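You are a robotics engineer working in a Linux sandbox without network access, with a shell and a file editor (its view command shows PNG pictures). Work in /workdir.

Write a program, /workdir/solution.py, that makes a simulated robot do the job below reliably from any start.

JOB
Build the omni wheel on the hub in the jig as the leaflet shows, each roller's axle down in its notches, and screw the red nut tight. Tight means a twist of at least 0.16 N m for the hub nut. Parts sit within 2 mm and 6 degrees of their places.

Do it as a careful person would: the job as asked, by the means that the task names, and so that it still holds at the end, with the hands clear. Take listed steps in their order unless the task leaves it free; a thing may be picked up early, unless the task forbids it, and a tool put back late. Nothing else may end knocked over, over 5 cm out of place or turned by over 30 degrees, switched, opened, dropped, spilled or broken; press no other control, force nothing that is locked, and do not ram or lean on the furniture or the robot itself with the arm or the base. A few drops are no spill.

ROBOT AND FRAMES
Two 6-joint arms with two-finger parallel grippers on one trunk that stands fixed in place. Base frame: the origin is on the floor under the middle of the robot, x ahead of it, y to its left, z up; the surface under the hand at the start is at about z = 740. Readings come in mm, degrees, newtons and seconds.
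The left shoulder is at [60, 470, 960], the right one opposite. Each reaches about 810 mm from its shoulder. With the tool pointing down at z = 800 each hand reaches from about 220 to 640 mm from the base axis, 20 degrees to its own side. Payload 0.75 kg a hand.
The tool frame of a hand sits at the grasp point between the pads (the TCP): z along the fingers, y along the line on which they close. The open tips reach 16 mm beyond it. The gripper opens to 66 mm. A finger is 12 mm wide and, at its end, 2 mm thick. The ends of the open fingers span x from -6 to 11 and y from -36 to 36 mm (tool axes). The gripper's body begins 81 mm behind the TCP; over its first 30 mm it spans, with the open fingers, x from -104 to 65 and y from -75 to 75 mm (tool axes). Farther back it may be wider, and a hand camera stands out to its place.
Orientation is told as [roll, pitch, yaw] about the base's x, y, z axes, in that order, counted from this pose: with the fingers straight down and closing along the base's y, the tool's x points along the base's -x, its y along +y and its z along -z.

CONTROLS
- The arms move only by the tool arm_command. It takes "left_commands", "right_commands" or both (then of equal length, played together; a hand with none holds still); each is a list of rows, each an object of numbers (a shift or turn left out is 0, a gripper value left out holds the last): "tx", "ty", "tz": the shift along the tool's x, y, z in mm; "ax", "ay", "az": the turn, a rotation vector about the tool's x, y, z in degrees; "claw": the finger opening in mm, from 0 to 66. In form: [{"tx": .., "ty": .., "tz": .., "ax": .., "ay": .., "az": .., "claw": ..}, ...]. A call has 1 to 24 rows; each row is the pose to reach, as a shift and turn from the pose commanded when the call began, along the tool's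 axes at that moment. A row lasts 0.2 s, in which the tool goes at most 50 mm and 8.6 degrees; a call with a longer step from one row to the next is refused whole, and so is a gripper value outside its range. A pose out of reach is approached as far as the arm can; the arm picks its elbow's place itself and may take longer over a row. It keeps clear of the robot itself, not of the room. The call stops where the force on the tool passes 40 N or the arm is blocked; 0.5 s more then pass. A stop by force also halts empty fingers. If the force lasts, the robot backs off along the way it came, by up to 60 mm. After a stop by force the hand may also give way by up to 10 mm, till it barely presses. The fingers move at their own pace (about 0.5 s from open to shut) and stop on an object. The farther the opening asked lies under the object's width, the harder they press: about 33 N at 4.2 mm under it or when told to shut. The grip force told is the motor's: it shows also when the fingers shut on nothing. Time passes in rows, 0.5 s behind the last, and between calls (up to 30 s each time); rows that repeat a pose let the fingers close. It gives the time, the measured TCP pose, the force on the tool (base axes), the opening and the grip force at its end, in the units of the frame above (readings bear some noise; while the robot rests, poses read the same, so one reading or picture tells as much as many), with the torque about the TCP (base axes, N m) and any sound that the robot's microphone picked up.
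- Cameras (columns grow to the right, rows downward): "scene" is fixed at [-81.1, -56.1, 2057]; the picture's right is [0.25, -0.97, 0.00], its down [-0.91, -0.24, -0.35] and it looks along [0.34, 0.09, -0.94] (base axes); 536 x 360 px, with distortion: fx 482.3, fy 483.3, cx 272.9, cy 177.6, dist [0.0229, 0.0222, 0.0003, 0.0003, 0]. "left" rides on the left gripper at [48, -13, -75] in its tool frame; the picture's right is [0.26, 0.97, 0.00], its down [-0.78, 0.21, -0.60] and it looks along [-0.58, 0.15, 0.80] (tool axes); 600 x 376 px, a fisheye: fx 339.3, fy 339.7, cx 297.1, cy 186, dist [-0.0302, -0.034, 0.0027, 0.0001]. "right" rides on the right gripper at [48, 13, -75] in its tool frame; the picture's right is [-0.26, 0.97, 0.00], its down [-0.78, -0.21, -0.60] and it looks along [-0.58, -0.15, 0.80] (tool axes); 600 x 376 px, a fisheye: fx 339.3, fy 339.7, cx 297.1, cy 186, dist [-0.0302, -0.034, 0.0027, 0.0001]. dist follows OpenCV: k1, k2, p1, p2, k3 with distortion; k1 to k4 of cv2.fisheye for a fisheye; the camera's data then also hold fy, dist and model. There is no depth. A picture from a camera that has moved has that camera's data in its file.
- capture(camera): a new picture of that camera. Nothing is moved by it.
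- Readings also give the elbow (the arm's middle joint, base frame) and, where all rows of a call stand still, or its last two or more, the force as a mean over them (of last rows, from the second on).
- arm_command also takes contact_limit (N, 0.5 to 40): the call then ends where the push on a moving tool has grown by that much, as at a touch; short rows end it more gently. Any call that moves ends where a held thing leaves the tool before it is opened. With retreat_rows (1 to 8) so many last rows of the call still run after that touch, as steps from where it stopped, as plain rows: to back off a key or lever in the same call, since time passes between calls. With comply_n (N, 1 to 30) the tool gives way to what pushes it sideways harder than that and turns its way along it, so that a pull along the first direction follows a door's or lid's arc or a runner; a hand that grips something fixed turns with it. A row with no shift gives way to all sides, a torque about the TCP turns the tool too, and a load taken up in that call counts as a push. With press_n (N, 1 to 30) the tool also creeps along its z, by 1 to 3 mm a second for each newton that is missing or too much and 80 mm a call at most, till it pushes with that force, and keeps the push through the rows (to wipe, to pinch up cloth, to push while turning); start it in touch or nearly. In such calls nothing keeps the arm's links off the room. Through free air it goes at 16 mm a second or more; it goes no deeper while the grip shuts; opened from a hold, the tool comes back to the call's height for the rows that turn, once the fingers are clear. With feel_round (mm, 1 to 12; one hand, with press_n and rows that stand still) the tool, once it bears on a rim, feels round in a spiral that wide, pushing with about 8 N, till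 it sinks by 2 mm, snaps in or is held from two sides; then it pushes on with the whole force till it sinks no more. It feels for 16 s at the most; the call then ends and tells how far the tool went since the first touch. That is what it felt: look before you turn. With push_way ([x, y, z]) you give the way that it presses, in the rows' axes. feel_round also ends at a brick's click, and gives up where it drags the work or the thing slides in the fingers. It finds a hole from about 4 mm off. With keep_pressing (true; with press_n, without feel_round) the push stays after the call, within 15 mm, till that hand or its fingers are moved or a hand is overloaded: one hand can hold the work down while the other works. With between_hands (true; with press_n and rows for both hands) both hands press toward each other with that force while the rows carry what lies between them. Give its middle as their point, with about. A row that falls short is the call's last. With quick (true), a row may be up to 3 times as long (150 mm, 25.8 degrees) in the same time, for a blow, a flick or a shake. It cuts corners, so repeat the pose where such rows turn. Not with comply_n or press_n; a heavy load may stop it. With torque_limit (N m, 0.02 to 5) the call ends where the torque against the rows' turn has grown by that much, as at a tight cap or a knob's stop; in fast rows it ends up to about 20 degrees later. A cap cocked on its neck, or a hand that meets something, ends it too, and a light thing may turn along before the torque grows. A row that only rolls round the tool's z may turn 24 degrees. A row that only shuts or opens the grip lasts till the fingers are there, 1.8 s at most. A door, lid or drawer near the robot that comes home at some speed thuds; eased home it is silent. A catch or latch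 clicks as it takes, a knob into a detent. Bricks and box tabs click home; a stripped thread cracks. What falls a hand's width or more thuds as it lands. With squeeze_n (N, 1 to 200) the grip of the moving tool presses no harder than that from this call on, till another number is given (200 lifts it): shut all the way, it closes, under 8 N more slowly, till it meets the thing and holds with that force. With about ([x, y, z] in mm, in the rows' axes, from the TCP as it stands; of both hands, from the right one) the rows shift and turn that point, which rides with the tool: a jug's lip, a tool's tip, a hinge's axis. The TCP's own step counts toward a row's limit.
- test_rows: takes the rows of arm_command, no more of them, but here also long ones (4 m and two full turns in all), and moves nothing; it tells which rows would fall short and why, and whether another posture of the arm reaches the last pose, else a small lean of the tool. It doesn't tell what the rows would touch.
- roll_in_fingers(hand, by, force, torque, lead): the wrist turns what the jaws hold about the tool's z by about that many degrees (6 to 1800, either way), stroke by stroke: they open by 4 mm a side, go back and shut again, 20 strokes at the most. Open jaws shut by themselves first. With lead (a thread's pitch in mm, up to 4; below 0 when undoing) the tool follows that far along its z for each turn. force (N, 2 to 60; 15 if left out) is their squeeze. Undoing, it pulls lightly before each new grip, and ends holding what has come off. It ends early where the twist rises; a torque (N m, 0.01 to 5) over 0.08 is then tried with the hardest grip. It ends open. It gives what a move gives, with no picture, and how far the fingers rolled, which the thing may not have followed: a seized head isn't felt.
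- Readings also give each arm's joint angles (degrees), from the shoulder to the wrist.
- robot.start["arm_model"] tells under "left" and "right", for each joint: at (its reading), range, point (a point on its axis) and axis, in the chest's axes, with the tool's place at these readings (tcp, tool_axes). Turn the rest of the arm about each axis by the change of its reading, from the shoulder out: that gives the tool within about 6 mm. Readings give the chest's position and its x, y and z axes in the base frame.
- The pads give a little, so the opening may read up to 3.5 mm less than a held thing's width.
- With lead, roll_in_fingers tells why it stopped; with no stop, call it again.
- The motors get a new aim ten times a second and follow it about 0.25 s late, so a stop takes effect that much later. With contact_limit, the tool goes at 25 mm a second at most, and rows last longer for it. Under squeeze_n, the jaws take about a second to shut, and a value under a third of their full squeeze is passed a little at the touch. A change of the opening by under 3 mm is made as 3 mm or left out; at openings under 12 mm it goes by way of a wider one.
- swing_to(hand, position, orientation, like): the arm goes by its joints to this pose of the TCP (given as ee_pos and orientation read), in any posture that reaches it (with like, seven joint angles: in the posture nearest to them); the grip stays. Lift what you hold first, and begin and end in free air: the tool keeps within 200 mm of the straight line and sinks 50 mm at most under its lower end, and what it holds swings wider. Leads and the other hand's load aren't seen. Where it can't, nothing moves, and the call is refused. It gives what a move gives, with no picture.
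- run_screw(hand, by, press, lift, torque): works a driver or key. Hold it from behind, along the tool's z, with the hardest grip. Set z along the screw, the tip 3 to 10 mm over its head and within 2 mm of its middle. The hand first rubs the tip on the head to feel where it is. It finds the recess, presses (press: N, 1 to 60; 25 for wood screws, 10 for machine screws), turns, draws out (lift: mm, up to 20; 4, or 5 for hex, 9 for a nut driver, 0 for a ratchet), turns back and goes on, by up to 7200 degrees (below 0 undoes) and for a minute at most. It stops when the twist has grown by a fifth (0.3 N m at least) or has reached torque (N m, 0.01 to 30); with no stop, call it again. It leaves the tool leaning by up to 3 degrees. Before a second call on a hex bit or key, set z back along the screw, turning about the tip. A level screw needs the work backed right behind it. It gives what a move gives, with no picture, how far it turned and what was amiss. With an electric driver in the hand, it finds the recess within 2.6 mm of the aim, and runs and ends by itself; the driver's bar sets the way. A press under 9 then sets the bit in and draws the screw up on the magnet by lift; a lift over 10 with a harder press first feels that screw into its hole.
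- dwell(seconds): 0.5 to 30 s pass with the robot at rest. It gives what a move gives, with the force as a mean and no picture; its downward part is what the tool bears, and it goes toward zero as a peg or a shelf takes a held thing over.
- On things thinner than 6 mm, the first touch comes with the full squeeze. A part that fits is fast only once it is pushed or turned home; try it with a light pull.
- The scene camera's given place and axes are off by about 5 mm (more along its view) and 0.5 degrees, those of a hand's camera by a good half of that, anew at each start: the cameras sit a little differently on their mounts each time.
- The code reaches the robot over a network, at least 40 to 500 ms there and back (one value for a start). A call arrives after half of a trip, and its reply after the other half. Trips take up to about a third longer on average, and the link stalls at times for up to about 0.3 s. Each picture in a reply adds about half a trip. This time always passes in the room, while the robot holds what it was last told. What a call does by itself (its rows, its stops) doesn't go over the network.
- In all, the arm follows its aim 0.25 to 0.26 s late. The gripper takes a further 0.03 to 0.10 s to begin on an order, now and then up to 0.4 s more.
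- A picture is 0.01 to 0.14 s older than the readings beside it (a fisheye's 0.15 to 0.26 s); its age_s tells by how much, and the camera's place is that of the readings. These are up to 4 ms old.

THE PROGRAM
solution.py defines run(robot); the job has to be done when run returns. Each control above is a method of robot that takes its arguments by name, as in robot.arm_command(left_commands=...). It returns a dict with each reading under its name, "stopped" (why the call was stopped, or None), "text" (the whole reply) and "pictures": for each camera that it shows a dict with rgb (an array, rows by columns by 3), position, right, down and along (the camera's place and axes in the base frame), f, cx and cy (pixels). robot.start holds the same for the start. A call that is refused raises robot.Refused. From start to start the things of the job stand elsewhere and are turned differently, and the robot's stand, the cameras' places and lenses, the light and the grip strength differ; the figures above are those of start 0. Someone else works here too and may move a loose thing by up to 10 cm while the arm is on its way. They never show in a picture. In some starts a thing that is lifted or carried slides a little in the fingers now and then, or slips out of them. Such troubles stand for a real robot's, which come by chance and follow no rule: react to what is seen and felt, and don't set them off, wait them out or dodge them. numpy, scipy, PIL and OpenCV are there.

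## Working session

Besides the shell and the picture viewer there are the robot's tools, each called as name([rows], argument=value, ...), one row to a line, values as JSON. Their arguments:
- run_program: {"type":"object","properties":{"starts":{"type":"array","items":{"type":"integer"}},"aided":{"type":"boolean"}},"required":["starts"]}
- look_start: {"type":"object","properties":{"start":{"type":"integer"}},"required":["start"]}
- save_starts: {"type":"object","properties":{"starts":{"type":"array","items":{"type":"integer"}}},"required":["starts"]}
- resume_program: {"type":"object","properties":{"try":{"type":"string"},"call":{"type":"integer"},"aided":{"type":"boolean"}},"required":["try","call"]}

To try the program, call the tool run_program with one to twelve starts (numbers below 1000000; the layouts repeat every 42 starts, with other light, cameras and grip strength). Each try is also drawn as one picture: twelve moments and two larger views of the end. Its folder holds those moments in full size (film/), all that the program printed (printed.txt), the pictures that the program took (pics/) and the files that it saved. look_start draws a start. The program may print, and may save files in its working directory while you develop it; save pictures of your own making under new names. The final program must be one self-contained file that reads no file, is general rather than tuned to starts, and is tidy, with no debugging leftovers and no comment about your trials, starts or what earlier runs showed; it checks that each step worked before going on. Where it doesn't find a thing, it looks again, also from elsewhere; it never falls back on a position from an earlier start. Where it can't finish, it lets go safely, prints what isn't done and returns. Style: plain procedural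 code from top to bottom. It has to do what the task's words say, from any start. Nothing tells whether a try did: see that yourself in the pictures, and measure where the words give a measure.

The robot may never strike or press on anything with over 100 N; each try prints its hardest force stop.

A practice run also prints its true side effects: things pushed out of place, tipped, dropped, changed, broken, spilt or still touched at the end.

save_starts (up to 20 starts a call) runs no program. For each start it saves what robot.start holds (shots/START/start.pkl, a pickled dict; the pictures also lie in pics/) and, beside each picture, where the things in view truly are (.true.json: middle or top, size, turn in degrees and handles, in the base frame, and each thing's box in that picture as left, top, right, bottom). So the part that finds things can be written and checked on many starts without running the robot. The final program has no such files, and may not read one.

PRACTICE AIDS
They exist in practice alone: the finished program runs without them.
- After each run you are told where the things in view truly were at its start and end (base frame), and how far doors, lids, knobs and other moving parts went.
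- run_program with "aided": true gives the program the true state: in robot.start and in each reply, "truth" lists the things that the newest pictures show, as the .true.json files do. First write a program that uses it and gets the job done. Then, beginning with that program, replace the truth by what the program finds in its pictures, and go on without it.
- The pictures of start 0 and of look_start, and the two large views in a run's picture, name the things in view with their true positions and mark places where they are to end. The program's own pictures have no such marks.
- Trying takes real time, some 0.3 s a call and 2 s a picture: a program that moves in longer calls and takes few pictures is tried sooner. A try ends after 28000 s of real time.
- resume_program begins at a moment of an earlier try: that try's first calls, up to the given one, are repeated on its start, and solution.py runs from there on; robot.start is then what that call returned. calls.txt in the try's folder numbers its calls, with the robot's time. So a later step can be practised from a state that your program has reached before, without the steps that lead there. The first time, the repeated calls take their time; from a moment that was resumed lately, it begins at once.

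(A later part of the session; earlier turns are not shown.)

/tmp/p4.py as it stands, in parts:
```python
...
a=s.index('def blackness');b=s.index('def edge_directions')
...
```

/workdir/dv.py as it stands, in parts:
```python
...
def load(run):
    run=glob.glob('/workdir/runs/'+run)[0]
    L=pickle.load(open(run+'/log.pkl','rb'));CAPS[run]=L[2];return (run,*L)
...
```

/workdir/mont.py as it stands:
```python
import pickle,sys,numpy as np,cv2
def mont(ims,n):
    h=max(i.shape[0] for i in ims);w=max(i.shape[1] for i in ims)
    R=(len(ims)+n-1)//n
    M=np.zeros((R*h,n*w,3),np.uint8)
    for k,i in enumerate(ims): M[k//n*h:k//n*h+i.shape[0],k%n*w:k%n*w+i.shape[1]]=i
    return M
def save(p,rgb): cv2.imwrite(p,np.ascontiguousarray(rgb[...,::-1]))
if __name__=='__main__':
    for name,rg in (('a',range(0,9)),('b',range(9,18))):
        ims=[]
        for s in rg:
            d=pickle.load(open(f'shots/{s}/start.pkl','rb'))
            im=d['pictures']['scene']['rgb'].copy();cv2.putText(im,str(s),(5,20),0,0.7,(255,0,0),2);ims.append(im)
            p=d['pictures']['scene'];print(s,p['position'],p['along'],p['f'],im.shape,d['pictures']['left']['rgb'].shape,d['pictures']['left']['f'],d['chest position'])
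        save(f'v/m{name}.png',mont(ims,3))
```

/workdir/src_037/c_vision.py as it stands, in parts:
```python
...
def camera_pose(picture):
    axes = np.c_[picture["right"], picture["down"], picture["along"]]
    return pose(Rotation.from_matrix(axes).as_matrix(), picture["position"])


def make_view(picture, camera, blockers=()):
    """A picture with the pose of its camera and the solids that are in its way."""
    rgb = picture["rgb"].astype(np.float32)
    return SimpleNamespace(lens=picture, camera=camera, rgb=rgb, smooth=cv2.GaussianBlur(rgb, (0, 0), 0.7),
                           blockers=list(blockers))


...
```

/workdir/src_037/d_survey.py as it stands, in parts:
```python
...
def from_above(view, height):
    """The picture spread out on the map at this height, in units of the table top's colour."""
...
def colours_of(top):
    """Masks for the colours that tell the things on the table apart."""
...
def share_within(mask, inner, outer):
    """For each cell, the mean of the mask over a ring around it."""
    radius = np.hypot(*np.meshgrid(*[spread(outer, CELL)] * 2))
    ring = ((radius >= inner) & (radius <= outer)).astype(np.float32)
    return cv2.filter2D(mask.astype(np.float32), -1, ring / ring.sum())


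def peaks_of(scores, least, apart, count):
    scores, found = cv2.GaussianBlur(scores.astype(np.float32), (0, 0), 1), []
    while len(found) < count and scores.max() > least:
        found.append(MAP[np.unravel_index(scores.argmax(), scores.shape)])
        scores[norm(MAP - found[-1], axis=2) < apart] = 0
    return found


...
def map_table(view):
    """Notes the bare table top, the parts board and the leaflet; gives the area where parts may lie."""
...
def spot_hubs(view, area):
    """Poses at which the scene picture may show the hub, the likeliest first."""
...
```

View /workdir/runs/040_start1018/film.png

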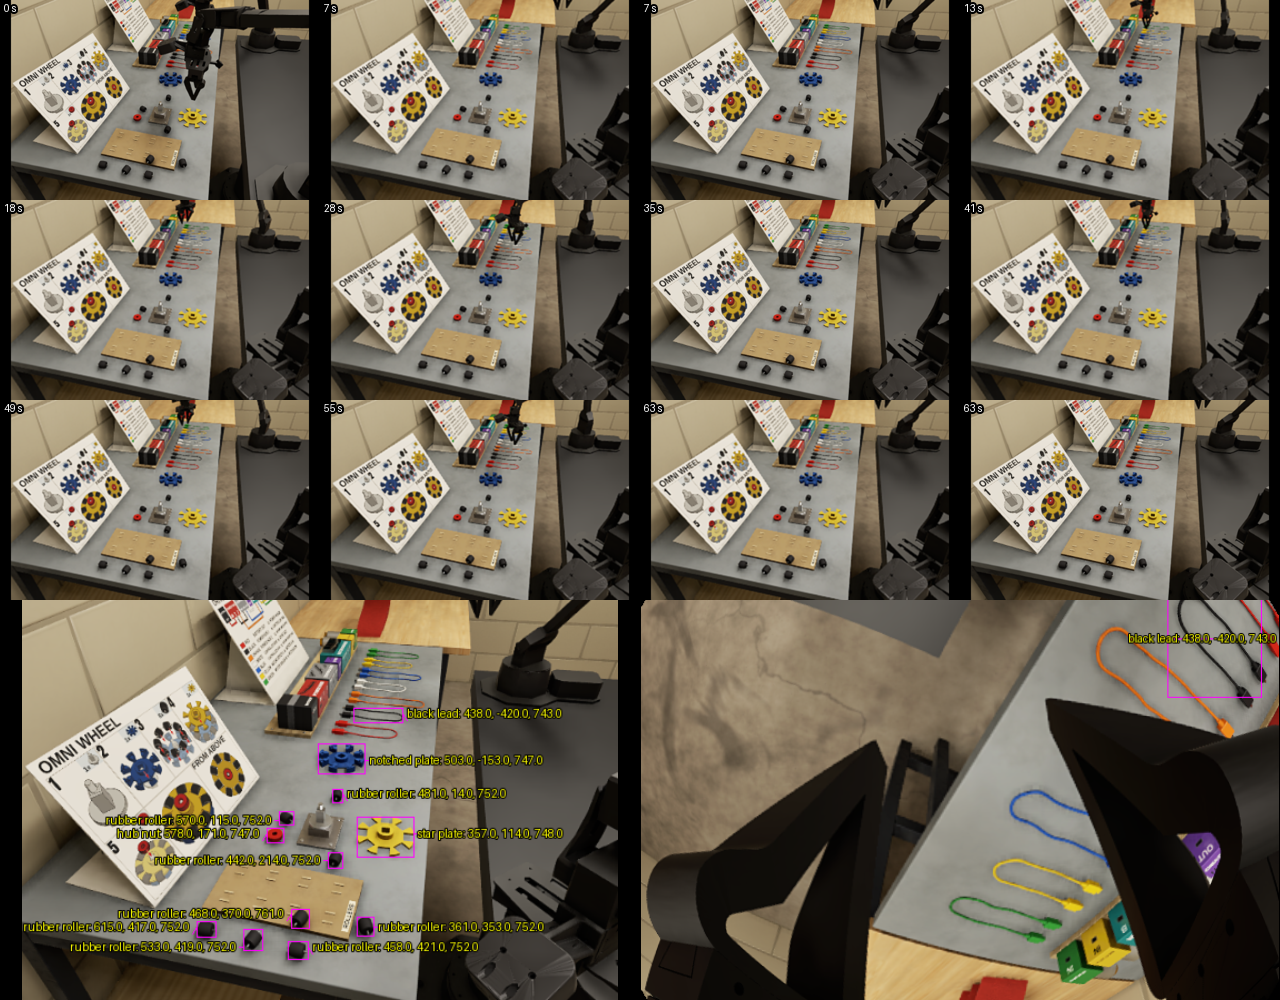

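```bash
cd /workdir && cat src/g_look.py; sed -n '/^def fit/,$p' src/c_vision.py
```

```text
# ------------------------------------------------------------------ looking with the hands' cameras

def make_thing(model, frame, doubts=0):
    """A thing on the table; doubts counts the reasons to try the other parts of its kind first."""
    return SimpleNamespace(model=model, pose=frame, measured=False, fitted=False, doubts=doubts, moves=0, give=0.0)


def loose(model=None):
    return [thing for thing in job.things if not thing.fitted and model in (None, thing.model)]


def forget(thing):
    job.things = [other for other in job.things if other is not thing]


def in_the_way(thing):
    """The solids of the things that may hide part of this one."""
    near = [other for other in job.things if other is not thing and other.measured
            and norm(other.pose[:3, 3] - thing.pose[:3, 3]) < 130]
    return [body for other in near for body in solids_at(other.pose, other.model.solids)]


def look(hand):
    arm = job.arms[hand]
    picture = job.robot.capture(camera=hand)["pictures"][hand]
    arm.reading = camera_pose(picture) @ inv(arm.told_mount)
    tool = tool_now(hand)
    if arm.held:
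        arm.held.pose = tool @ arm.in_hand
    return make_view(picture, tool @ arm.mount, solids_at(tool, finger_solids(arm.opening + 3 * bool(arm.held))))


def recalibrate(hand, view, change):
    """Moves the arm's true pose, with its view and its load, by a change in the base frame."""
    arm = job.arms[hand]
    tool = change @ tool_now(hand)
    arm.turn, arm.offset = change[:3, :3] @ arm.turn, tool[:3, 3] - arm.reading[:3, 3]
    view.camera, view.blockers = change @ view.camera, solids_at(change, view.blockers)
    if arm.held:
        arm.held.pose = tool @ arm.in_hand


def find_fingers(hand, view):
    """Learns how the camera really sits on the hand from where it sees the fingers."""
    arm, tool = job.arms[hand], tool_now(hand)
    view.blockers = []
    seen = search(view, finger_edges(arm.opening), [tool], grid(*[spread(7, 1)] * 3), [], (5, 5, 5, 0.2, 0.2, 0.2))
    if seen.share > 0.5:
        arm.mount = inv(seen.pose) @ view.camera
    view.camera, view.blockers = tool @ arm.mount, solids_at(tool, finger_solids(arm.opening))


def find_near(view, thing, reach, yaws=(0,)):
    """Looks for the thing within reach of where it is believed to be, but not at another's place; gives its pose or None."""
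    model, blockers = thing.model, in_the_way(thing)
    shifts = grid(spread(reach, 2), spread(reach, 2), spread(min(reach, 16), 8))
    for other in job.things:
        if other.model is model and other is not thing:
            shifts = shifts[norm((thing.pose[:3, 3] + shifts - other.pose[:3, 3])[:, :2], axis=1) > 17]
    if not len(shifts):
        return None
    seen = search(view, model, [turned(thing.pose, UP * yaw) for yaw in yaws], shifts, blockers, model.doubt,
                  tries=4 if reach > 6 else 1, blur=2.0 if reach > 6 else 1.2)
    least_share = model.least_share
    if model is ROLLER and seen.count and thing.pose[2, 3] < TABLE + FLANGE_TOP:
        seen = confirm_roller(view, seen, thing.pose, shifts, blockers)
        least_share -= 0.17 * (axle_contrast(view, seen.pose, blockers) > 0.8)
    if model is NUT and not looks_red(view, seen.pose, blockers):
        return None
    return seen.pose if seen.share > (0.73 if far_from_hub(seen.pose[:3, 3]) else least_share) and seen.count > 18 else None


def sight_wheel(hand, view, reach):
    """Corrects the arm's true pose by the newest plate of the wheel, or by the bare hub."""
    seen = find_near(view, job.top, reach) if view else None
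    if seen is not None:
        recalibrate(hand, view, job.top.pose @ inv(seen))
        job.arms[hand].at_wheel = job.arms[hand].turn, job.arms[hand].offset
    return seen is not None


def measure(hand, view, thing, reach):
    """Measures a loose thing, and takes the arm's height from the surface that it lies on."""
    arm = job.arms[hand]
    seen = find_near(view, thing, reach, (0,) if thing.measured else thing.model.yaws)
    thing.measured = seen is not None and abs(arm.offset[2] + (thing.pose - seen)[2, 3] - arm.at_wheel[1][2]) < 16
    if thing.measured:
        rise = UP * (thing.pose - seen)[2, 3]
        recalibrate(hand, view, shift(rise))
        thing.pose = shift(rise) @ seen
    return thing.measured


def measure_in_hand(hand, view):
    """Measures how the hand holds its load, if that has clearly changed; tells whether the load was seen."""
    def agreement(frame):
        return fit(view, WHOLE_ROLLER if thing.model is ROLLER else thing.model, frame, blockers, (0.001,) * 6, (2,))

    arm = job.arms[hand]
    thing, blockers = arm.held, in_the_way(arm.held)
    kept = agreement(thing.pose)
    for reach, tilts, blur in ((2, [0], 1.2), (8, spread(16, 8), 2.0)):
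        guesses = thing.pose @ inv(arm.in_hand) @ shift(TIPS) @ spin("y", tilts) @ shift(-TIPS) @ arm.in_hand
        seen = search(view, thing.model, guesses, grid(*[spread(reach, 2)] * 3), blockers, thing.model.doubt_in_hand,
                      tries=1 + reach // 3, blur=blur)
        count = agreement(seen.pose).count
        if seen.share > 0.48 and count > 1.1 * kept.count + 3:
            thing.pose, arm.in_hand = seen.pose, inv(tool_now(hand)) @ seen.pose
            return True
        if kept.share > 0.35 and count < 1.5 * kept.count:
            return True
    return False


def go_and_look(place, distance, hands=HANDS):
    """Views the place with the hand that has the easier way there; gives the hand and its view."""
    for extra in (0, 40, 80, 130):
        options = [(*viewpoint(hand, place, distance + extra), hand) for hand in hands]
        cost, tool, hand = min(options, key=lambda option: option[0] + job.arms[option[2]].parked)
        if cost < 12:
            use(hand)
            travel(hand, tool, 50)
            return hand, look(hand)
    return None, None


def scene_view():
    for hand in HANDS:
        park(hand)
    picture = job.robot.capture(camera="scene")["pictures"]["scene"]
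    return make_view(picture, camera_pose(picture))


def far_from_hub(place):
    return norm((place - job.hub.pose[:3, 3])[:2]) > 340


def behind_wheel(place, eye):
    wheel = solids_at(job.hub.pose, [prism(circle(64, 16), FLANGE_TOP, STUD_TOP)])
    return job.top is not job.hub and hidden(place[None], eye, wheel, 0)[0]


def note_spots(spots, eye):
    """Adds the spotted parts that are neither known already nor part of the wheel."""
    for model, place in spots:
        known = any(norm(thing.pose[:2, 3] - place[:2]) < 22 for thing in loose(model))
        rejections = sum(norm(other - place) < 24 for other in job.rejected)
        if not known and rejections < 3 and not behind_wheel(place, eye):
            job.things.append(make_thing(model, shift(place), rejections + 1.5 * far_from_hub(place)))


def survey():
    """Maps the table anew with the scene camera; parts that are still in place keep their measured poses."""
    view = scene_view()
    job.area = map_table(view)
    spots, eye = spot_parts(view, job.area), view.camera[:3, 3]
    for thing in loose():
        spotted = any(model is thing.model and norm(thing.pose[:2, 3] - place[:2]) < 20 for model, place in spots)
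        if not (thing.measured and (spotted or behind_wheel(thing.pose[:3, 3], eye))):
            forget(thing)
    note_spots(spots, eye)


def sweep_table(model):
    """Looks over the table with the hands' cameras until one spots a part of this kind."""
    for step in ((60, 0), (100, 200), (100, -200), (-120, 200), (-120, -200), (-120, 0)):
        hand, view = go_and_look(np.r_[job.hub.pose[:2, 3] + step, TABLE], 170)
        if hand:
            note_spots([spot for spot in spot_parts(view, job.area) if spot[0] is model], view.camera[:3, 3])
        if loose(model):
            return


def find_hub():
    """Finds the hub with the scene camera, and learns each arm's true pose from seeing it up close."""
    for _ in range(2):
        view = scene_view()
        job.area = map_table(view)
        for frame in spot_hubs(view, job.area):
            job.hub = job.top = make_thing(HUB, frame)
            job.hub.measured = job.hub.fitted = True
            job.things = [job.hub]
            nearer = sorted(HANDS, key=lambda hand: norm(frame[:3, 3] - SHOULDERS[hand]))
            if all(calibrate(hand) for hand in nearer):
                return
    raise Trouble("the hub was not found")


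def calibrate(hand):
    hub = job.hub
    hand, view = go_and_look(hub.pose[:3, 3] + 45 * UP, 90, [hand])
    if not hand:
        return False
    find_fingers(hand, view)
    seen = find_near(view, hub, 44, np.add.outer((0, 90), spread(8, 4)).ravel())
    if seen is None:
        return False
    if abs(turn_between(hub.pose, seen)[2]) > 45:
        hub.pose = hub.pose @ spin("z", 90)
    recalibrate(hand, view, hub.pose @ inv(seen))
    hand, view = go_and_look(hub.pose[:3, 3] + 45 * UP, 60, [hand])
    return bool(hand) and sight_wheel(hand, view, 16)


def examine(thing, distance):
    """Measures a part that the scene camera spotted, and its neighbours; a part that is not there is forgotten."""
    for arm in job.arms.values():
        arm.turn, arm.offset = arm.at_wheel
    hand, view = go_and_look(thing.pose[:3, 3], distance + 70 * far_from_hub(thing.pose[:3, 3]))
    if not (hand and measure(hand, view, thing, 30)):
        job.rejected.append(thing.pose[:3, 3])
        forget(thing)
        return False
    for other in loose():
        if not other.measured and norm(other.pose[:2, 3] - thing.pose[:2, 3]) < 95:
            seen = find_near(view, other, 22, other.model.yaws)
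            if seen is not None and abs(seen[2, 3] - other.pose[2, 3]) < 5:
                other.pose, other.measured = shift(UP * (other.pose[2, 3] - seen[2, 3])) @ seen, True
    return True


def seek_on_wheel(hand, view, thing):
    """Notes where on the wheel a part has fallen, to take it first; one that is not there is forgotten."""
    thing.fitted, thing.doubts = False, -1
    thing.pose = find_near(view, thing, 44, thing.model.yaws) if sight_wheel(hand, view, 16) else None
    thing.measured = thing.pose is not None
    if not thing.measured:
        forget(thing)
    return thing.measured


def search_wheel(model):
    """Looks over the wheel for a loose part of this kind; gives the part or None."""
    for place in placed(job.top.pose, level(circle(35, 3), 10 + model.lift)) if job.top is not job.hub else ():
        hand, view = go_and_look(place, 70)
        job.things.append(make_thing(model, shift(place)))
        if seek_on_wheel(hand, view, job.things[-1]):
            return job.things[-1]
    return None


def locate(model):
    """A loose part of this kind that a hand's camera has measured."""
    for attempt in range(14):
        if attempt or not any(thing.measured or thing.doubts < 1 for thing in loose(model)):
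            survey()
        if not loose(model):
            sweep_table(model)
        thing = min(loose(model), key=lambda thing: thing.doubts, default=None)
        if thing and (thing.measured or examine(thing, model.viewing + 25 * (attempt % 2))):
            return thing
        fallen = (not thing or norm((thing.pose - job.hub.pose)[:2, 3]) < 80) and search_wheel(model)
        if fallen:
            return fallen
        if not thing:
            break
    raise Trouble("no loose %s was found" % model.name)


def fit(view, model, guess, blockers, doubt, reaches=(6, 4, 3, 2, 2)):
    """Moves the guessed pose until the model's edges lie on the picture's.

    doubt tells how far the guess may be off, along and about its own axes. The result holds the
    pose, the number of edge points that agree with the picture and their share of those in view.
    """
    def moved(values):
        return guess @ pose(Rotation.from_rotvec(values[3:], degrees=True).as_matrix(), values[:3])

    values, pull = np.zeros(6), np.diag(1 / np.square(np.array(doubt, float)))
    for reach in reaches:
        points, pixels, normals = visible_edges(view, model, moved(values), blockers)
        if len(points) < 10:
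            return SimpleNamespace(pose=guess, count=0, share=0.0)
        offsets, found = nearest_edges(view, pixels, normals, reach, model.dark)
        slopes = np.stack([((project(view, placed(moved(values + 0.01 * axis), points)) - pixels) * normals).sum(1) / 0.01
                           for axis in np.eye(6)], 1)
        change = np.zeros(6)
        for scale in np.geomspace(reach / 2, reach / 5, 6):
            weights = found / (1 + ((slopes @ change - offsets) / scale) ** 2)
            change = np.linalg.solve(slopes.T * weights @ slopes + pull, slopes.T @ (weights * offsets) - pull @ values)
        values = values + change
    agree = found & (abs(slopes @ change - offsets) < 0.8)
    return SimpleNamespace(pose=moved(values), count=int(agree.sum()), share=float(agree.mean()))


def edge_directions(image, dark, blur):
    """A complex picture of the edges' directions; doubled angles unless the dark side counts."""
    tone = cv2.GaussianBlur(np.sqrt(image + 8), (0, 0), 0.8)
    slope = (cv2.Sobel(tone, cv2.CV_32F, 1, 0) + 1j * cv2.Sobel(tone, cv2.CV_32F, 0, 1)) / 8
    if dark:
        field = slope.sum(2) / (abs(slope.sum(2)) + 0.8)
    else:
        field = (slope ** 2).sum(2) / ((abs(slope) ** 2).sum(2) + 0.03)
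    return cv2.GaussianBlur(np.dstack([field.real, field.imag]).astype(np.float32), (0, 0), blur)


def search(view, model, guesses, shifts, blockers, doubt, tries=4, blur=2.0):
    """Slides each guessed pose over the shifts, fits the most promising ones and gives the best."""
    field = edge_directions(view.rgb, model.dark, blur)
    ranked = []
    for guess in guesses:
        points, _, normals = visible_edges(view, model, guess, blockers)
        if len(points) < 10:
            continue
        some = slice(None, None, 1 + len(points) // 200)
        way = (normals[some] @ (1, 1j)) ** (1 if model.dark else 2)
        met = sampled(field, project(view, placed(guess, points[some]) + shifts[:, None]))
        scores = (met[..., 0] * way.real + met[..., 1] * way.imag).mean(1)
        for _ in range(2):
            best = shifts[scores.argmax()]
            ranked.append((scores.max(), shift(best) @ guess))
            scores[norm((shifts - best)[:, :2], axis=1) < 6] = -1
    ranked.sort(key=lambda entry: -entry[0])
    fits = [fit(view, model, frame, blockers, doubt, (3 * blur, 6, 4, 3, 2, 2)) for _, frame in ranked[:tries]]
    return max(fits, key=lambda result: result.share * result.count ** 0.3,
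               default=SimpleNamespace(pose=guesses[0], count=0, share=0.0))


def blackness(view, frame, blockers):
    """The share of a roller's outline along which the picture is black inside and lighter outside."""
    _, pixels, normals = visible_edges(view, ROLLER, frame, blockers)
    inside, outside = sampled(view.smooth, np.array([pixels - 7 * normals, pixels + 7 * normals]))
    outside = outside.mean(1)
    return (inside.max(1) < np.minimum(0.45 * np.percentile(outside, 75), 0.8 * outside)).mean()


def in_sight(view, points, blockers):
    eye = view.camera[:3, 3]
    return points[in_picture(view, project(view, points)) & ~hidden(points, eye, view.blockers, -1.5) & ~hidden(points, eye, blockers, 0)]


def axle_contrast(view, frame, blockers):
    """How clearly, from 0 to 1, the picture shows the ends of the axle of a roller at frame."""
    points = in_sight(view, placed(frame, grid([0], (-15, -13.5, 13.5, 15), [0])), blockers + solids_at(frame, ROLLER.solids[1:]))
    if not len(points):
        return 0.5
    across = unit(np.cross(frame[:3, 1], view.camera[:3, 3] - frame[:3, 3]))
    light = sampled(view.smooth, project(view, points[:, None] + spread(3, 0.25)[:, None] * across)).mean(2)
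    ridge = abs(light[:, 3:-3] - (light[:, :-6] + light[:, 6:]) / 2).max(1)
    return np.mean(np.minimum(ridge / (0.12 * light.max(1) + 5), 1))


def looks_red(view, frame, blockers):
    """Tells whether the top of a nut at frame is red in the picture."""
    points = in_sight(view, placed(frame, level(circle(11, 16), NUT_HEIGHT)), blockers)
    if not len(points):
        return False
    red, green, _ = np.median(sampled(view.smooth, project(view, points[None]))[0], 0)
    return red > 1.6 * green


def bleached(view):
    """The view with all that has a colour made light, so that only black stands out."""
    colour = ((np.ptp(view.smooth, axis=2) / (view.smooth.max(2) + 15) - 0.22) / 0.1).clip(0, 1)[..., None]
    light = 0.6 * np.percentile(view.smooth.mean(2), 80)
    return make_view({**view.lens, "rgb": view.rgb + colour * (light - view.rgb).clip(0)}, view.camera, view.blockers)


def search_any_roller(view, guess, shifts, blockers):
    """Looks for a roller that may lean on something, stand on its end or be lighter than its ground."""
    turns = grid(spread(90, 15), [0], spread(90, 15))
    guesses = guess @ pose(Rotation.from_rotvec(turns[norm(turns, axis=1) < 92], degrees=True).as_matrix())
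    return search(view, WHOLE_ROLLER, guesses[abs(guesses[:, 2, 1]) < 0.88], shifts, blockers, WHOLE_ROLLER.doubt, tries=8)


def confirm_roller(view, first, guess, shifts, blockers):
    """The best fit of a roller, if a first one leaves doubt; its outline is nearly square, and dark neighbours blur it."""
    def merit(seen):
        axle = axle_contrast(view, seen.pose, blockers)
        if seen.count <= 18 or axle < 0.45 or blackness(view, seen.pose, blockers) < (0.3 if axle > 0.7 else 0.78):
            return 0.0
        return seen.share + 0.4 * axle - 0.008 * abs((seen.pose - guess)[2, 3])

    if merit(first) > 1.2:
        return first
    whole, sight = search_any_roller(view, guess, shifts, blockers), first.pose[:3, 3] - view.camera[:3, 3]
    fits = [first, whole] if whole.share > 0.72 else [first]
    for picture in (view, bleached(view)):
        for yaw, rise in grid((0, 90), (-8, 0, 8)):
            start = shift(sight * (rise + (guess - first.pose)[2, 3]) / sight[2]) @ first.pose
            fits.append(search(picture, ROLLER, [turned(start, UP * (yaw + more)) for more in spread(30, 10)],
                               grid(spread(5, 1), spread(5, 1), [0]), blockers, ROLLER.doubt, tries=1, blur=1.0))
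    best = max(fits, key=merit)
    return best if merit(best) else SimpleNamespace(pose=first.pose, count=0, share=0.0)
```

```bash
cd /workdir && cat dv.py | head -70; cat e31.py; cat runs/040_start1018/pics/006_scene.json; cat mk.py extra.py
```

```text
# development helpers
import pickle,glob,cv2,numpy as np,sys,time
from mont import mont,save
np.set_printoptions(suppress=True,linewidth=200,precision=2)
exec(''.join(open(f).read() for f in sorted(glob.glob('/workdir/src/[a-y]_*.py'))))
def draw(view,model,frame,blockers=(),f=2,im=None,col=(255,0,0),g=.6):
    if im is None: im=cv2.resize(((view.rgb/255.)**g*255).astype(np.uint8),None,fx=f,fy=f,interpolation=cv2.INTER_CUBIC)
    for u in visible_edges(view,model,frame,list(blockers))[1]: cv2.circle(im,tuple(np.round(((u+.5)*f-.5)*8).astype(int)),7,col,-1,cv2.LINE_AA,3)
    return im
def crop(im,view,P,f,r):
    u=(project(view,np.array(P,float))*f).astype(int);im=np.pad(im,((999,999),(999,999),(0,0)));return im[u[1]-r+999:u[1]+r+999,u[0]-r+999:u[0]+r+999]
def drawsolids(im,view,solids,f,col=(0,255,0)):
    for _,c in solids:
        P=np.vstack([np.linspace(a,b,6) for a in c[:12] for b in c[:12]]);cv2.polylines(im,[cv2.convexHull((project(view,P)*f).astype(np.int32))],True,col,1)
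MODELS={m.name:m for m in (HUB,NOTCHED,STAR,NUT,ROLLER)}
CAPS={}
def load(run):
    run=glob.glob('/workdir/runs/'+run)[0]
    L=pickle.load(open(run+'/log.pkl','rb'));CAPS[run]=L[2];return (run,*L)
def getview(run,F,fits):
    n,c=F['pic']
    pics=sorted((p for p in glob.glob(run+'/pics/*.png') if '/000_' not in p),key=lambda p:int(p.split('/')[-1].split('_')[0]))
    caps=sorted(CAPS[run]);p=pics[len(pics)-len(caps)+caps.index(n)]
    lens=dict(F['lens'],rgb=cv2.imread(p)[...,::-1].copy());return make_view(lens,F['camera'],F['vb'])
def show(specs,f=4,r=200,n=3,g=.6,model=None):
    ims=[]
    for run,k in specs:
        run,fits,_,_=load(run);Fs=[F for F in fits if F['pic'][0]==k and F['model'] in MODELS]
        v=getview(run,Fs[0],fits);im=None
        for F in Fs:
            v.camera=F['camera'];v.blockers=F['vb'];im=draw(v,MODELS[F['model']],F['pose'],F['blockers'],f,im,g=g,col=(255,0,0) if F['model']=='roller' else (0,255,0))
        im=crop(im,v,F['pose'][:3,3],f,r).copy() if r else im
        cv2.putText(im,run[-10:]+' #%d'%k,(5,15),0,.5,(255,255,0),1);ims.append(im)
    save('v/a.png',mont(ims,n))
def replay(run):
    """yields (n,hand,aim,reading,kw,reply)"""
    run,f,moves,t=load(run);aims={};out=[]
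    for n,k,kw,r in moves:
        h=kw.get('hand') or ('left' if 'left_commands' in kw else 'right')
        rd=pose(Rotation.from_euler('xyz',r[h+'_orientation'],degrees=True).as_matrix()@FINGERS_DOWN,r[h+'_ee_pos'])
        if k=='swing_to': aims[h]=pose(Rotation.from_euler('xyz',kw['orientation'],degrees=True).as_matrix()@FINGERS_DOWN,kw['position'])
        elif k=='arm_command' and h in aims:
            w=kw[h+'_commands'][-1];aims[h]=aims[h]@pose(Rotation.from_rotvec([w['ax'],w['ay'],w['az']],degrees=True).as_matrix(),[w['tx'],w['ty'],w['tz']])
        if h in aims: out.append((n,h,aims[h],rd,kw,r))
    return out
def table(run,a,b):
    last=None
    for n,h,aim,rd,kw,r in replay(run):
        if a<=n<=b:
            ja,jr=joints_for(h,aim),joints_for(h,rd)
            if last: print(n,len(kw.get(h+'_commands',[])),'dAim',(aim-last[0])[:3,3].round(1),'dRd',(rd-last[1])[:3,3].round(1),'dja',(ja-last[2])[[0,1,2,4]],'djr',(jr-last[3])[[0,1,2,4]],'off',(jr-ja)[[0,1,2,4]],'Fz',r[h+'_force'][2])
            else: print(h,jr)
            last=aim,rd,ja,jr
from dv import *
import json
run=glob.glob('runs/'+sys.argv[1])[0]
ps=sorted(glob.glob(run+'/pics/*scene.png'),key=lambda p:int(p.split('/')[-1].split('_')[0]));print([p.split('/')[-1] for p in ps])
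p=ps[int(sys.argv[2])];J=json.load(open(p[:-4]+'.json'));J['rgb']=cv2.imread(p)[...,::-1].copy();J.setdefault('model','pinhole')
v=make_view(J,camera_pose(J));job.area=map_table(v);job.hub=SimpleNamespace(pose=spot_hubs(v,job.area)[0]);print(job.hub.pose[:3,3])
im=(from_above(v,12)*130).clip(0,255).astype(np.uint8).copy();im[~job.area]//=2
for m,pl in spot_parts(v,job.area):
    print(m.name,pl);cv2.circle(im,(int((pl[1]-MAP_Y[0])/2),int((pl[0]-MAP_X[0])/2)),9,(255,0,0),1)
save('v/a.png',cv2.resize(im[::-1,::-1].copy(),None,fx=2,fy=2,interpolation=cv2.INTER_CUBIC))
{"position": [316.8, 824.7, 1368.5], "right": [-0.973, -0.231, 0.0], "down": [-0.1385, 0.5833, -0.8004], "along": [0.1849, -0.7788, -0.5995], "f": 406.6, "cx": 272.9, "cy": 177.6, "fy": 407.5, "dist": [0.0229, 0.0222, 0.0003, 0.0003, 0], "model": "radial", "age_s": 0.049}# python3 mk.py first last [checkpoint file]  -> development solution.py
import glob,sys,base64,zlib,os
src=''.join(open(f).read() for f in sorted(glob.glob('src/[a-y]_*.py')))
first,last=int(sys.argv[1]),int(sys.argv[2])
ck=base64.b64encode(zlib.compress(open(sys.argv[3],'rb').read())).decode() if len(sys.argv)>3 else ''
pre=[n for n in 'calibrate locate take put_down hover seat_roller rehearse seat_plate survey sweep_table let_go screw_nut start_nut examine inspect_rollers plate_is_down press_plate fetch_from_behind_hub line_up seek_on_wheel search_wheel'.split() if 'def %s('%n in src]
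post=[n for n in 'plan_move glide set_claw check_roller move_straight turn_nut sight_nut lower_nut'.split() if 'def %s('%n in src]
src+='WRAP_PRE=%r\nWRAP_POST=%r\n'%(pre,post)+open('src/z_dev.py').read()
src+=open('extra.py').read() if os.path.exists('extra.py') else ''
src+='''
def body(robot):
    steps=[lambda:prepare(robot),mount_notched_plate]+[mount_roller]*8+[lambda:(mount_rollers(),mount_star_plate()),lambda:mount_nut(),clear_hands]
    if %r: restore(robot,%r)
    for k in range(%d,%d):
        steps[k]();checkpoint(k+1)
    if 'after' in globals(): after()
def run(robot): dev_run(robot,body)
'''%(bool(ck),ck,first,last)
open('solution.py','w').write(src)
_sr=seat_roller
def seat_roller(roller,plan):
    D.seat=plan.seat.pose
    try: return _sr(roller,plan)
    finally: D.seat=None
_lg=let_go
def let_go(hand,*a):
    arm=job.arms[hand]
    if getattr(D,'seat',None) is not None:
        v=look(hand);sight_wheel(hand,v,4);e=inv(D.seat)@arm.held.pose
        P('RELEASE',e[:3,3],'axle',np.degrees(e[[0,2],1]),'inhand',arm.in_hand[:3,3])
    return _lg(hand,*a)
```

```bash
cd /workdir && cat > e50.py <<'E'
from dv import *
import json
def sceneview(p):
    J=json.load(open(p[:-4]+'.json'));J['rgb']=cv2.imread(p)[...,::-1].copy();J.setdefault('model','pinhole')
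    return make_view(J,camera_pose(J))
if __name__=='__main__':
    v=sceneview(sys.argv[1]);area=map_table(v)
    top=from_above(v,20);colours=colours_of(top)
    other = colours.blue | colours.yellow | colours.red | colours.dark | ~area
    detail = np.minimum(norm(np.gradient(top.mean(2)), axis=0), 0.06) / 0.06
    scores = share_within(detail, 0, 34) - 2 * share_within(other, 0, 38)
    print(peaks_of(scores,-.3,60,10));print([p[:3,3] for p in spot_hubs(v,area)])
    im=(top*130).clip(0,255).astype(np.uint8).copy();im[~area]//=2
    m=np.zeros_like(im);m[colours.dark]=(90,90,90);m[colours.blue]=(0,0,255);m[colours.red]=(255,0,0);m[colours.yellow]=(255,255,0);m[colours.tan]=(160,120,60);m[colours.grey]=(0,100,0)
    s=np.dstack([(scores*200+100).clip(0,255).astype(np.uint8)]*3)
    save('v/a.png',mont([a[::-1,::-1].copy() for a in (im,m,s)],2))
E
python3 e50.py runs/040_start1018/pics/006_scene.png
```

```text
[array([ 536., -638.]), array([ 536., -578.]), array([ 414., -604.]), array([ 410., -294.]), array([498., 104.]), array([ 484., -608.]), array([ 486., -294.]), array([ 802., -410.]), array([ 636., -220.]), array([ 492., -500.])]
[array([ 508.51, -562.31,  739.91]), array([ 530.18, -662.98,  740.  ]), array([ 414.86, -572.64,  739.97]), array([ 434.13, -323.75,  740.01])]
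```

View /workdir/v/a.png

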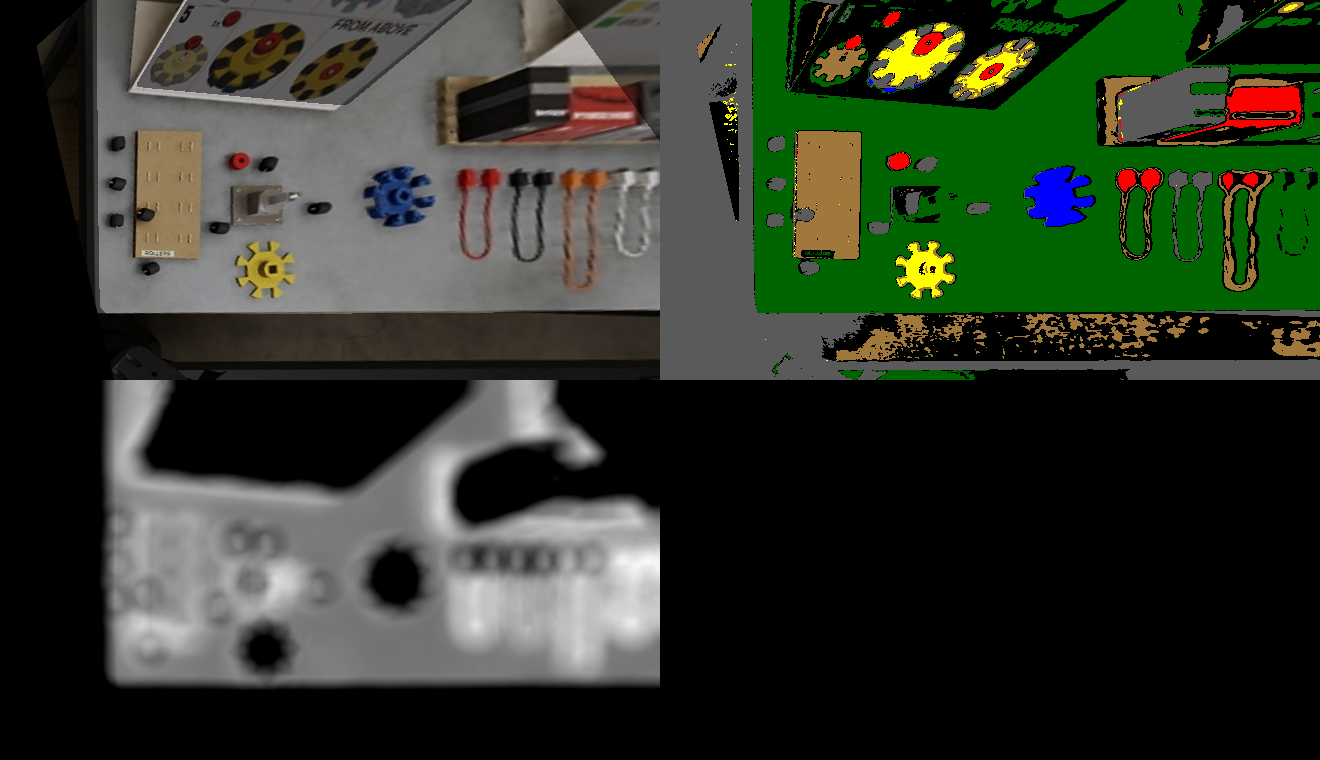

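```bash
cd /workdir && cat src/f_plan.py; for s in 1010 1012 1017; do echo == $s; tail -75 runs/040_start$s/calls.txt | awk '{printf "%s:%s ", $1, substr($4,1,3)} END {print ""}'; ls runs/040_start$s/pics | grep png | sort -n | tail -32 | tr '\n' ' '; echo; done
```

```text
# ------------------------------------------------------------------ choosing grasps

SPARES = np.array([18.0, 12.0, 6.0])  # how much wider than a part the fingers may open,
SPARE_COSTS = np.array([0.0, 0.7, 3.0])  # and what each choice costs
STROKE_STEP = 6  # degrees between the poses of a stroke that turns the nut


def posture_costs(hand, tools):
    """How awkward each true pose is for the arm; infinite where it cannot take it."""
    _, shoulder, elbow, roll, pitch, twist = joints_for(hand, as_read(hand, tools)).T
    lean = np.degrees(np.arccos(-tools[:, 2, 2].clip(-1, 1)))
    wrist_ahead = tools[:, 0, 3] - HAND_LENGTH * tools[:, 0, 2]
    costs = ((lean / 20) ** 2 + ((45 - elbow).clip(0) / 9) ** 2 + ((35 - pitch).clip(0) / 8) ** 2 + (twist / 170) ** 2
             + ((abs(twist) - 150).clip(0) / 8) ** 2 + ((270 - wrist_ahead).clip(0) / 25) ** 2 + (shoulder - 78).clip(0) ** 2)
    possible = (elbow > 16) & (shoulder < 80.5) & (pitch > 11) & (pitch < 120) & (abs(roll) < 110) & (abs(twist) < 172)
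    return np.where(possible & (lean < 60), costs, np.inf)


def solids_around(hand, thing, frame):
    """What the fingers have to keep clear of while they hold the thing at frame; for a plate, all of it but its boss."""
    own = solids_at(frame, thing.model.solids[:-1]) if thing.model in (NOTCHED, STAR) else []
    return obstacles(hand, thing, thing.give) + own


def grasp_options(hand, thing, frame, grasps):
    """For each grasp of the thing at frame: its cost, the best of the equivalent tool poses, and how wide to open."""
    solids = solids_around(hand, thing, frame)
    tools = frame @ thing.model.twins @ grasps["pose"][:, None]
    posture = posture_costs(hand, tools.reshape(-1, 4, 4)).reshape(tools.shape[:2])
    gaps = np.zeros(posture.shape + (len(SPARES),))
    for width in np.unique(grasps["width"]):
        which = (posture < posture.min(1, keepdims=True) + 12) & (grasps["width"] == width)[:, None]
        gaps[which] = clearance(tools[which], gripper_points(width), solids, 4)[:, None]
        which &= gaps[..., 0] > 0.3
        for index, spare in enumerate(SPARES):
            gaps[which, index] = clearance(tools[which], gripper_points(width + spare), solids, 4).clip(None, gaps[which, index])
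    costs = posture[..., None] + np.where(gaps > 0.3, 0.4 * (4 - gaps) ** 2, np.inf) + SPARE_COSTS
    twin, spare = np.divmod(costs.reshape(len(grasps), -1).argmin(1), len(SPARES))
    each = np.arange(len(grasps))
    return SimpleNamespace(grasps=grasps, costs=costs[each, twin, spare], tools=tools[each, twin],
                           openings=grasps["width"] + SPARES[spare])


def place_options(hand, thing, frame, grasps):
    """The options for letting go of the thing just over frame."""
    options = grasp_options(hand, thing, shift(UP * 3) @ frame, grasps)
    options.tools = shift(UP * -3) @ options.tools
    return options


def easiest_picks(hand, thing):
    """The options for taking the thing by the easiest of all its grasps, the rough ones too."""
    grasps = np.concatenate([thing.model.grasps, *thing.model.rough_grasps])
    costs = grasp_options(hand, thing, thing.pose, grasps).costs + 2 * (np.arange(len(grasps)) >= len(thing.model.grasps))
    return grasp_options(hand, thing, thing.pose, grasps[np.argsort(costs)[:np.clip((costs < costs.min() + 4).sum(), 1, 24)]])


def make_plan(cost, hand, picks, places, seat):
    index = (picks.costs + places.costs).argmin()
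    return SimpleNamespace(cost=cost + picks.costs[index] + places.costs[index], hand=hand, seat=seat,
                           grasp=picks.grasps["pose"][index], width=picks.grasps["width"][index],
                           opening=picks.openings[index], pick=picks.tools[index], place=places.tools[index])


def free_spots(thing):
    """Poses on the bare table, between the two arms, at which the thing could be put down."""
    model, room = thing.model, job.room
    for other in job.things:
        if other is not thing:
            room = np.minimum(room, norm(MAP - other.pose[:2, 3], axis=2) - other.model.radius)
    scores = (room > model.radius + 8) * (1 + np.minimum(room - model.radius, 30) / 30 - norm(MAP - (330, 0), axis=2) / 500)
    return [shift((*spot, TABLE + model.lift)) @ spin("z", yaw) for spot in peaks_of(scores, 0.05, 50, 5) for yaw in model.yaws[::4]]


def plan_relay(thing, seats):
    """The best way to put the thing down at a place from which a hand can take it on to one of the seats."""
    best, picks = SimpleNamespace(cost=np.inf), {hand: easiest_picks(hand, thing) for hand in HANDS}
    for frame in free_spots(thing):
        onward = {hand: grasp_options(hand, thing, frame, thing.model.grasps).costs for hand in HANDS}
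        rest = min((onward[hand] + seat.options[hand].costs).min() - seat.urgency for seat in seats for hand in HANDS)
        for hand in HANDS:
            if rest + picks[hand].costs.min() < best.cost:
                plan = make_plan(rest, hand, picks[hand], place_options(hand, thing, frame, picks[hand].grasps), None)
                plan.spot = frame
                best = min(best, plan, key=lambda option: option.cost)
    return best


def plan_move(thing, seats):
    """The best way to bring the thing to one of the seats; if no hand can well do it in one go, its first leg.

    A plan without a seat puts the thing down on the table.
    """
    picks = {hand: grasp_options(hand, thing, thing.pose, thing.model.grasps) for hand in HANDS}
    direct = min((make_plan(0.7 * job.arms[hand].parked - seat.urgency, hand, picks[hand], seat.options[hand], seat)
                  for seat in seats for hand in HANDS), key=lambda plan: plan.cost)
    if direct.cost < 9 + 10 * thing.moves:
        return direct
    relay = plan_relay(thing, seats)
    return relay if relay.cost + 4 + 10 * thing.moves < direct.cost else direct


def stroke_options(hand, seat, grasps):
    """For each grasp of the nut at the seat, the cost and the tool poses of its best clockwise stroke.

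    A good stroke begins in an easy posture and runs on for long.
    """
    tools = seat @ spin("z", -np.arange(0, 720, STROKE_STEP)) @ grasps["pose"][:, None]
    posture = posture_costs(hand, tools.reshape(-1, 4, 4))
    posture[clearance(tools.reshape(-1, 4, 4), gripper_points(50), job.fixtures, 15) < 12] = np.inf
    posture = posture.reshape(tools.shape[:2])
    ahead = np.zeros(posture.shape, int)
    for index in range(ahead.shape[1] - 2, -1, -1):
        ahead[:, index] = (ahead[:, index + 1] + 1) * (posture[:, index + 1] < 7.5)
    costs = np.where(ahead > 4, 0.6 * posture + 400 / (STROKE_STEP * ahead + 1), np.inf)
    strokes = [poses[first:first + count[first] + 1] for poses, count, first in zip(tools, ahead, costs.argmin(1))]
    return SimpleNamespace(costs=costs.min(1), tools=strokes)


def make_seat(thing, frame, care=1):
    """A place on the wheel with each hand's options for it, their costs times care; the harder it is, the more urgent."""
    if thing.model is NUT:
        options = {hand: stroke_options(hand, frame, NUT.grasps) for hand in HANDS}
    else:
        options = {hand: place_options(hand, thing, frame, thing.model.grasps) for hand in HANDS}
    for option in options.values():
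        option.costs *= care
    least = min(option.costs.min() for option in options.values())
    return SimpleNamespace(pose=frame, options=options, urgency=1.2 * least if np.isfinite(least) else 0.0)


def viewpoint(hand, place, distance):
    """An easy tool pose from which the hand's camera sees the place, this far beyond the finger tips."""
    leans = spin("z", np.arange(0, 360, 15))[:, None] @ spin("y", np.arange(0, 55, 5)) @ spin("z", -np.arange(0, 360, 15))[:, None]
    tools = (shift(place) @ leans.reshape(-1, 1, 4, 4) @ spin("z", np.arange(0, 360, 30)) @ TIPS_DOWN
             @ shift((0.2 * distance - 5, 0, -distance))).reshape(-1, 4, 4)
    costs = posture_costs(hand, tools) + (tools[:, 2, 0] + 0.2) * 2
    best = np.argsort(costs)[:150]
    costs = costs[best] + (25 - clearance(tools[best], gripper_points(50), obstacles(hand), 25))
    return costs.min(), tools[best[costs.argmin()]]


== 1010
481:cap 482:arm 483:cap 484:arm 485:cap 486:arm 487:cap 488:arm 489:cap 490:arm 491:cap 492:arm 493:cap 494:arm 495:cap 496:arm 497:cap 498:arm 499:cap 500:arm 501:cap 502:arm 503:cap 504:arm 505:cap 506:arm 507:cap 508:arm 509:cap 510:arm 511:cap 512:arm 513:cap 514:arm 515:cap 516:arm 517:cap 518:arm 519:cap 520:arm 521:cap 522:arm 523:cap 524:arm 525:cap 526:arm 527:cap 528:arm 529:cap 530:arm 531:cap 532:arm 533:cap 534:arm 535:cap 536:arm 537:cap 538:arm 539:cap 540:arm 541:cap 542:arm 543:cap 544:arm 545:cap 546:arm 547:cap 548:arm 549:cap 550:arm 551:cap 552:arm 553:cap 554:arm 555:arm 
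534_right.png 537_right.png 539_right.png 541_right.png 543_right.png 545_right.png 547_right.png 549_right.png 551_right.png 554_right.png 556_right.png 558_right.png 560_right.png 562_right.png 564_right.png 566_right.png 568_right.png 570_right.png 572_right.png 575_right.png 577_right.png 579_right.png 581_right.png 583_right.png 585_right.png 587_right.png 589_right.png 591_right.png 593_right.png 595_right.png 598_right.png 600_right.png 
== 1012
503:cap 504:arm 505:cap 506:arm 507:cap 508:arm 509:cap 510:arm 511:cap 512:arm 513:cap 514:arm 515:cap 516:arm 517:cap 518:arm 519:cap 520:arm 521:cap 522:arm 523:cap 524:arm 525:cap 526:arm 527:cap 528:arm 529:cap 530:arm 531:cap 532:arm 533:cap 534:arm 535:cap 536:arm 537:cap 538:arm 539:cap 540:arm 541:cap 542:arm 543:cap 544:arm 545:arm 546:cap 547:arm 548:arm 549:cap 550:arm 551:cap 552:arm 553:cap 554:arm 555:cap 556:arm 557:cap 558:arm 559:cap 560:arm 561:cap 562:arm 563:cap 564:arm 565:cap 566:arm 567:cap 568:arm 569:cap 570:arm 571:cap 572:arm 573:cap 574:arm 575:cap 576:arm 577:arm 
559_right.png 561_right.png 563_right.png 565_right.png 567_right.png 570_right.png 572_right.png 574_right.png 576_right.png 578_right.png 580_right.png 582_right.png 584_right.png 586_right.png 588_right.png 591_right.png 593_right.png 596_right.png 599_right.png 601_right.png 603_right.png 605_right.png 607_right.png 609_right.png 612_right.png 614_right.png 616_right.png 618_right.png 620_right.png 622_right.png 624_right.png 626_right.png 
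== 1017
510:cap 511:arm 512:cap 513:arm 514:arm 515:arm 516:arm 517:cap 518:arm 519:arm 520:arm 521:arm 522:arm 523:cap 524:arm 525:arm 526:arm 527:arm 528:arm 529:arm 530:arm 531:cap 532:arm 533:arm 534:cap 535:arm 536:cap 537:arm 538:cap 539:arm 540:cap 541:arm 542:cap 543:arm 544:cap 545:arm 546:cap 547:arm 548:cap 549:arm 550:cap 551:arm 552:cap 553:arm 554:cap 555:arm 556:cap 557:arm 558:cap 559:arm 560:cap 561:arm 562:cap 563:arm 564:cap 565:arm 566:cap 567:arm 568:cap 569:arm 570:cap 571:arm 572:cap 573:arm 574:cap 575:arm 576:cap 577:arm 578:cap 579:arm 580:cap 581:arm 582:cap 583:arm 584:arm 
546_right.png 557_right.png 559_right.png 561_right.png 567_right.png 573_right.png 581_right.png 584_right.png 586_right.png 588_right.png 590_right.png 592_right.png 595_right.png 597_right.png 599_right.png 601_right.png 603_right.png 605_right.png 607_right.png 609_right.png 611_right.png 614_right.png 616_right.png 618_right.png 620_right.png 622_right.png 624_right.png 626_right.png 628_right.png 630_right.png 632_right.png 635_right.png 
```

```bash
cd /workdir && cat > e51.py <<'E'
from dv import *
run=glob.glob('runs/'+sys.argv[1])[0];a,b=int(sys.argv[2]),int(sys.argv[3]);st=int(sys.argv[4]) if len(sys.argv)>4 else 1
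ps=[p for p in sorted(glob.glob(run+'/pics/*.png'),key=lambda p:int(p.split('/')[-1].split('_')[0])) if a<=int(p.split('/')[-1].split('_')[0])<=b][::st]
ims=[]
for p in ps:
    im=cv2.resize(cv2.imread(p)[...,::-1],(400,250),interpolation=cv2.INTER_AREA);im=((im/255.)**.7*255).astype(np.uint8);cv2.putText(im,p.split('/')[-1],(5,15),0,.5,(255,255,0),1);ims.append(im)
save(sys.argv[5] if len(sys.argv)>5 else 'v/a.png',mont(ims,4))
E
python3 e51.py 040_start1010 575 600 1 v/a.png; python3 e51.py 040_start1012 599 626 1 v/b.png; python3 e51.py 040_start1017 557 605 1 v/c.png; python3 mk.py 0 13
```

```text
(no output)
```

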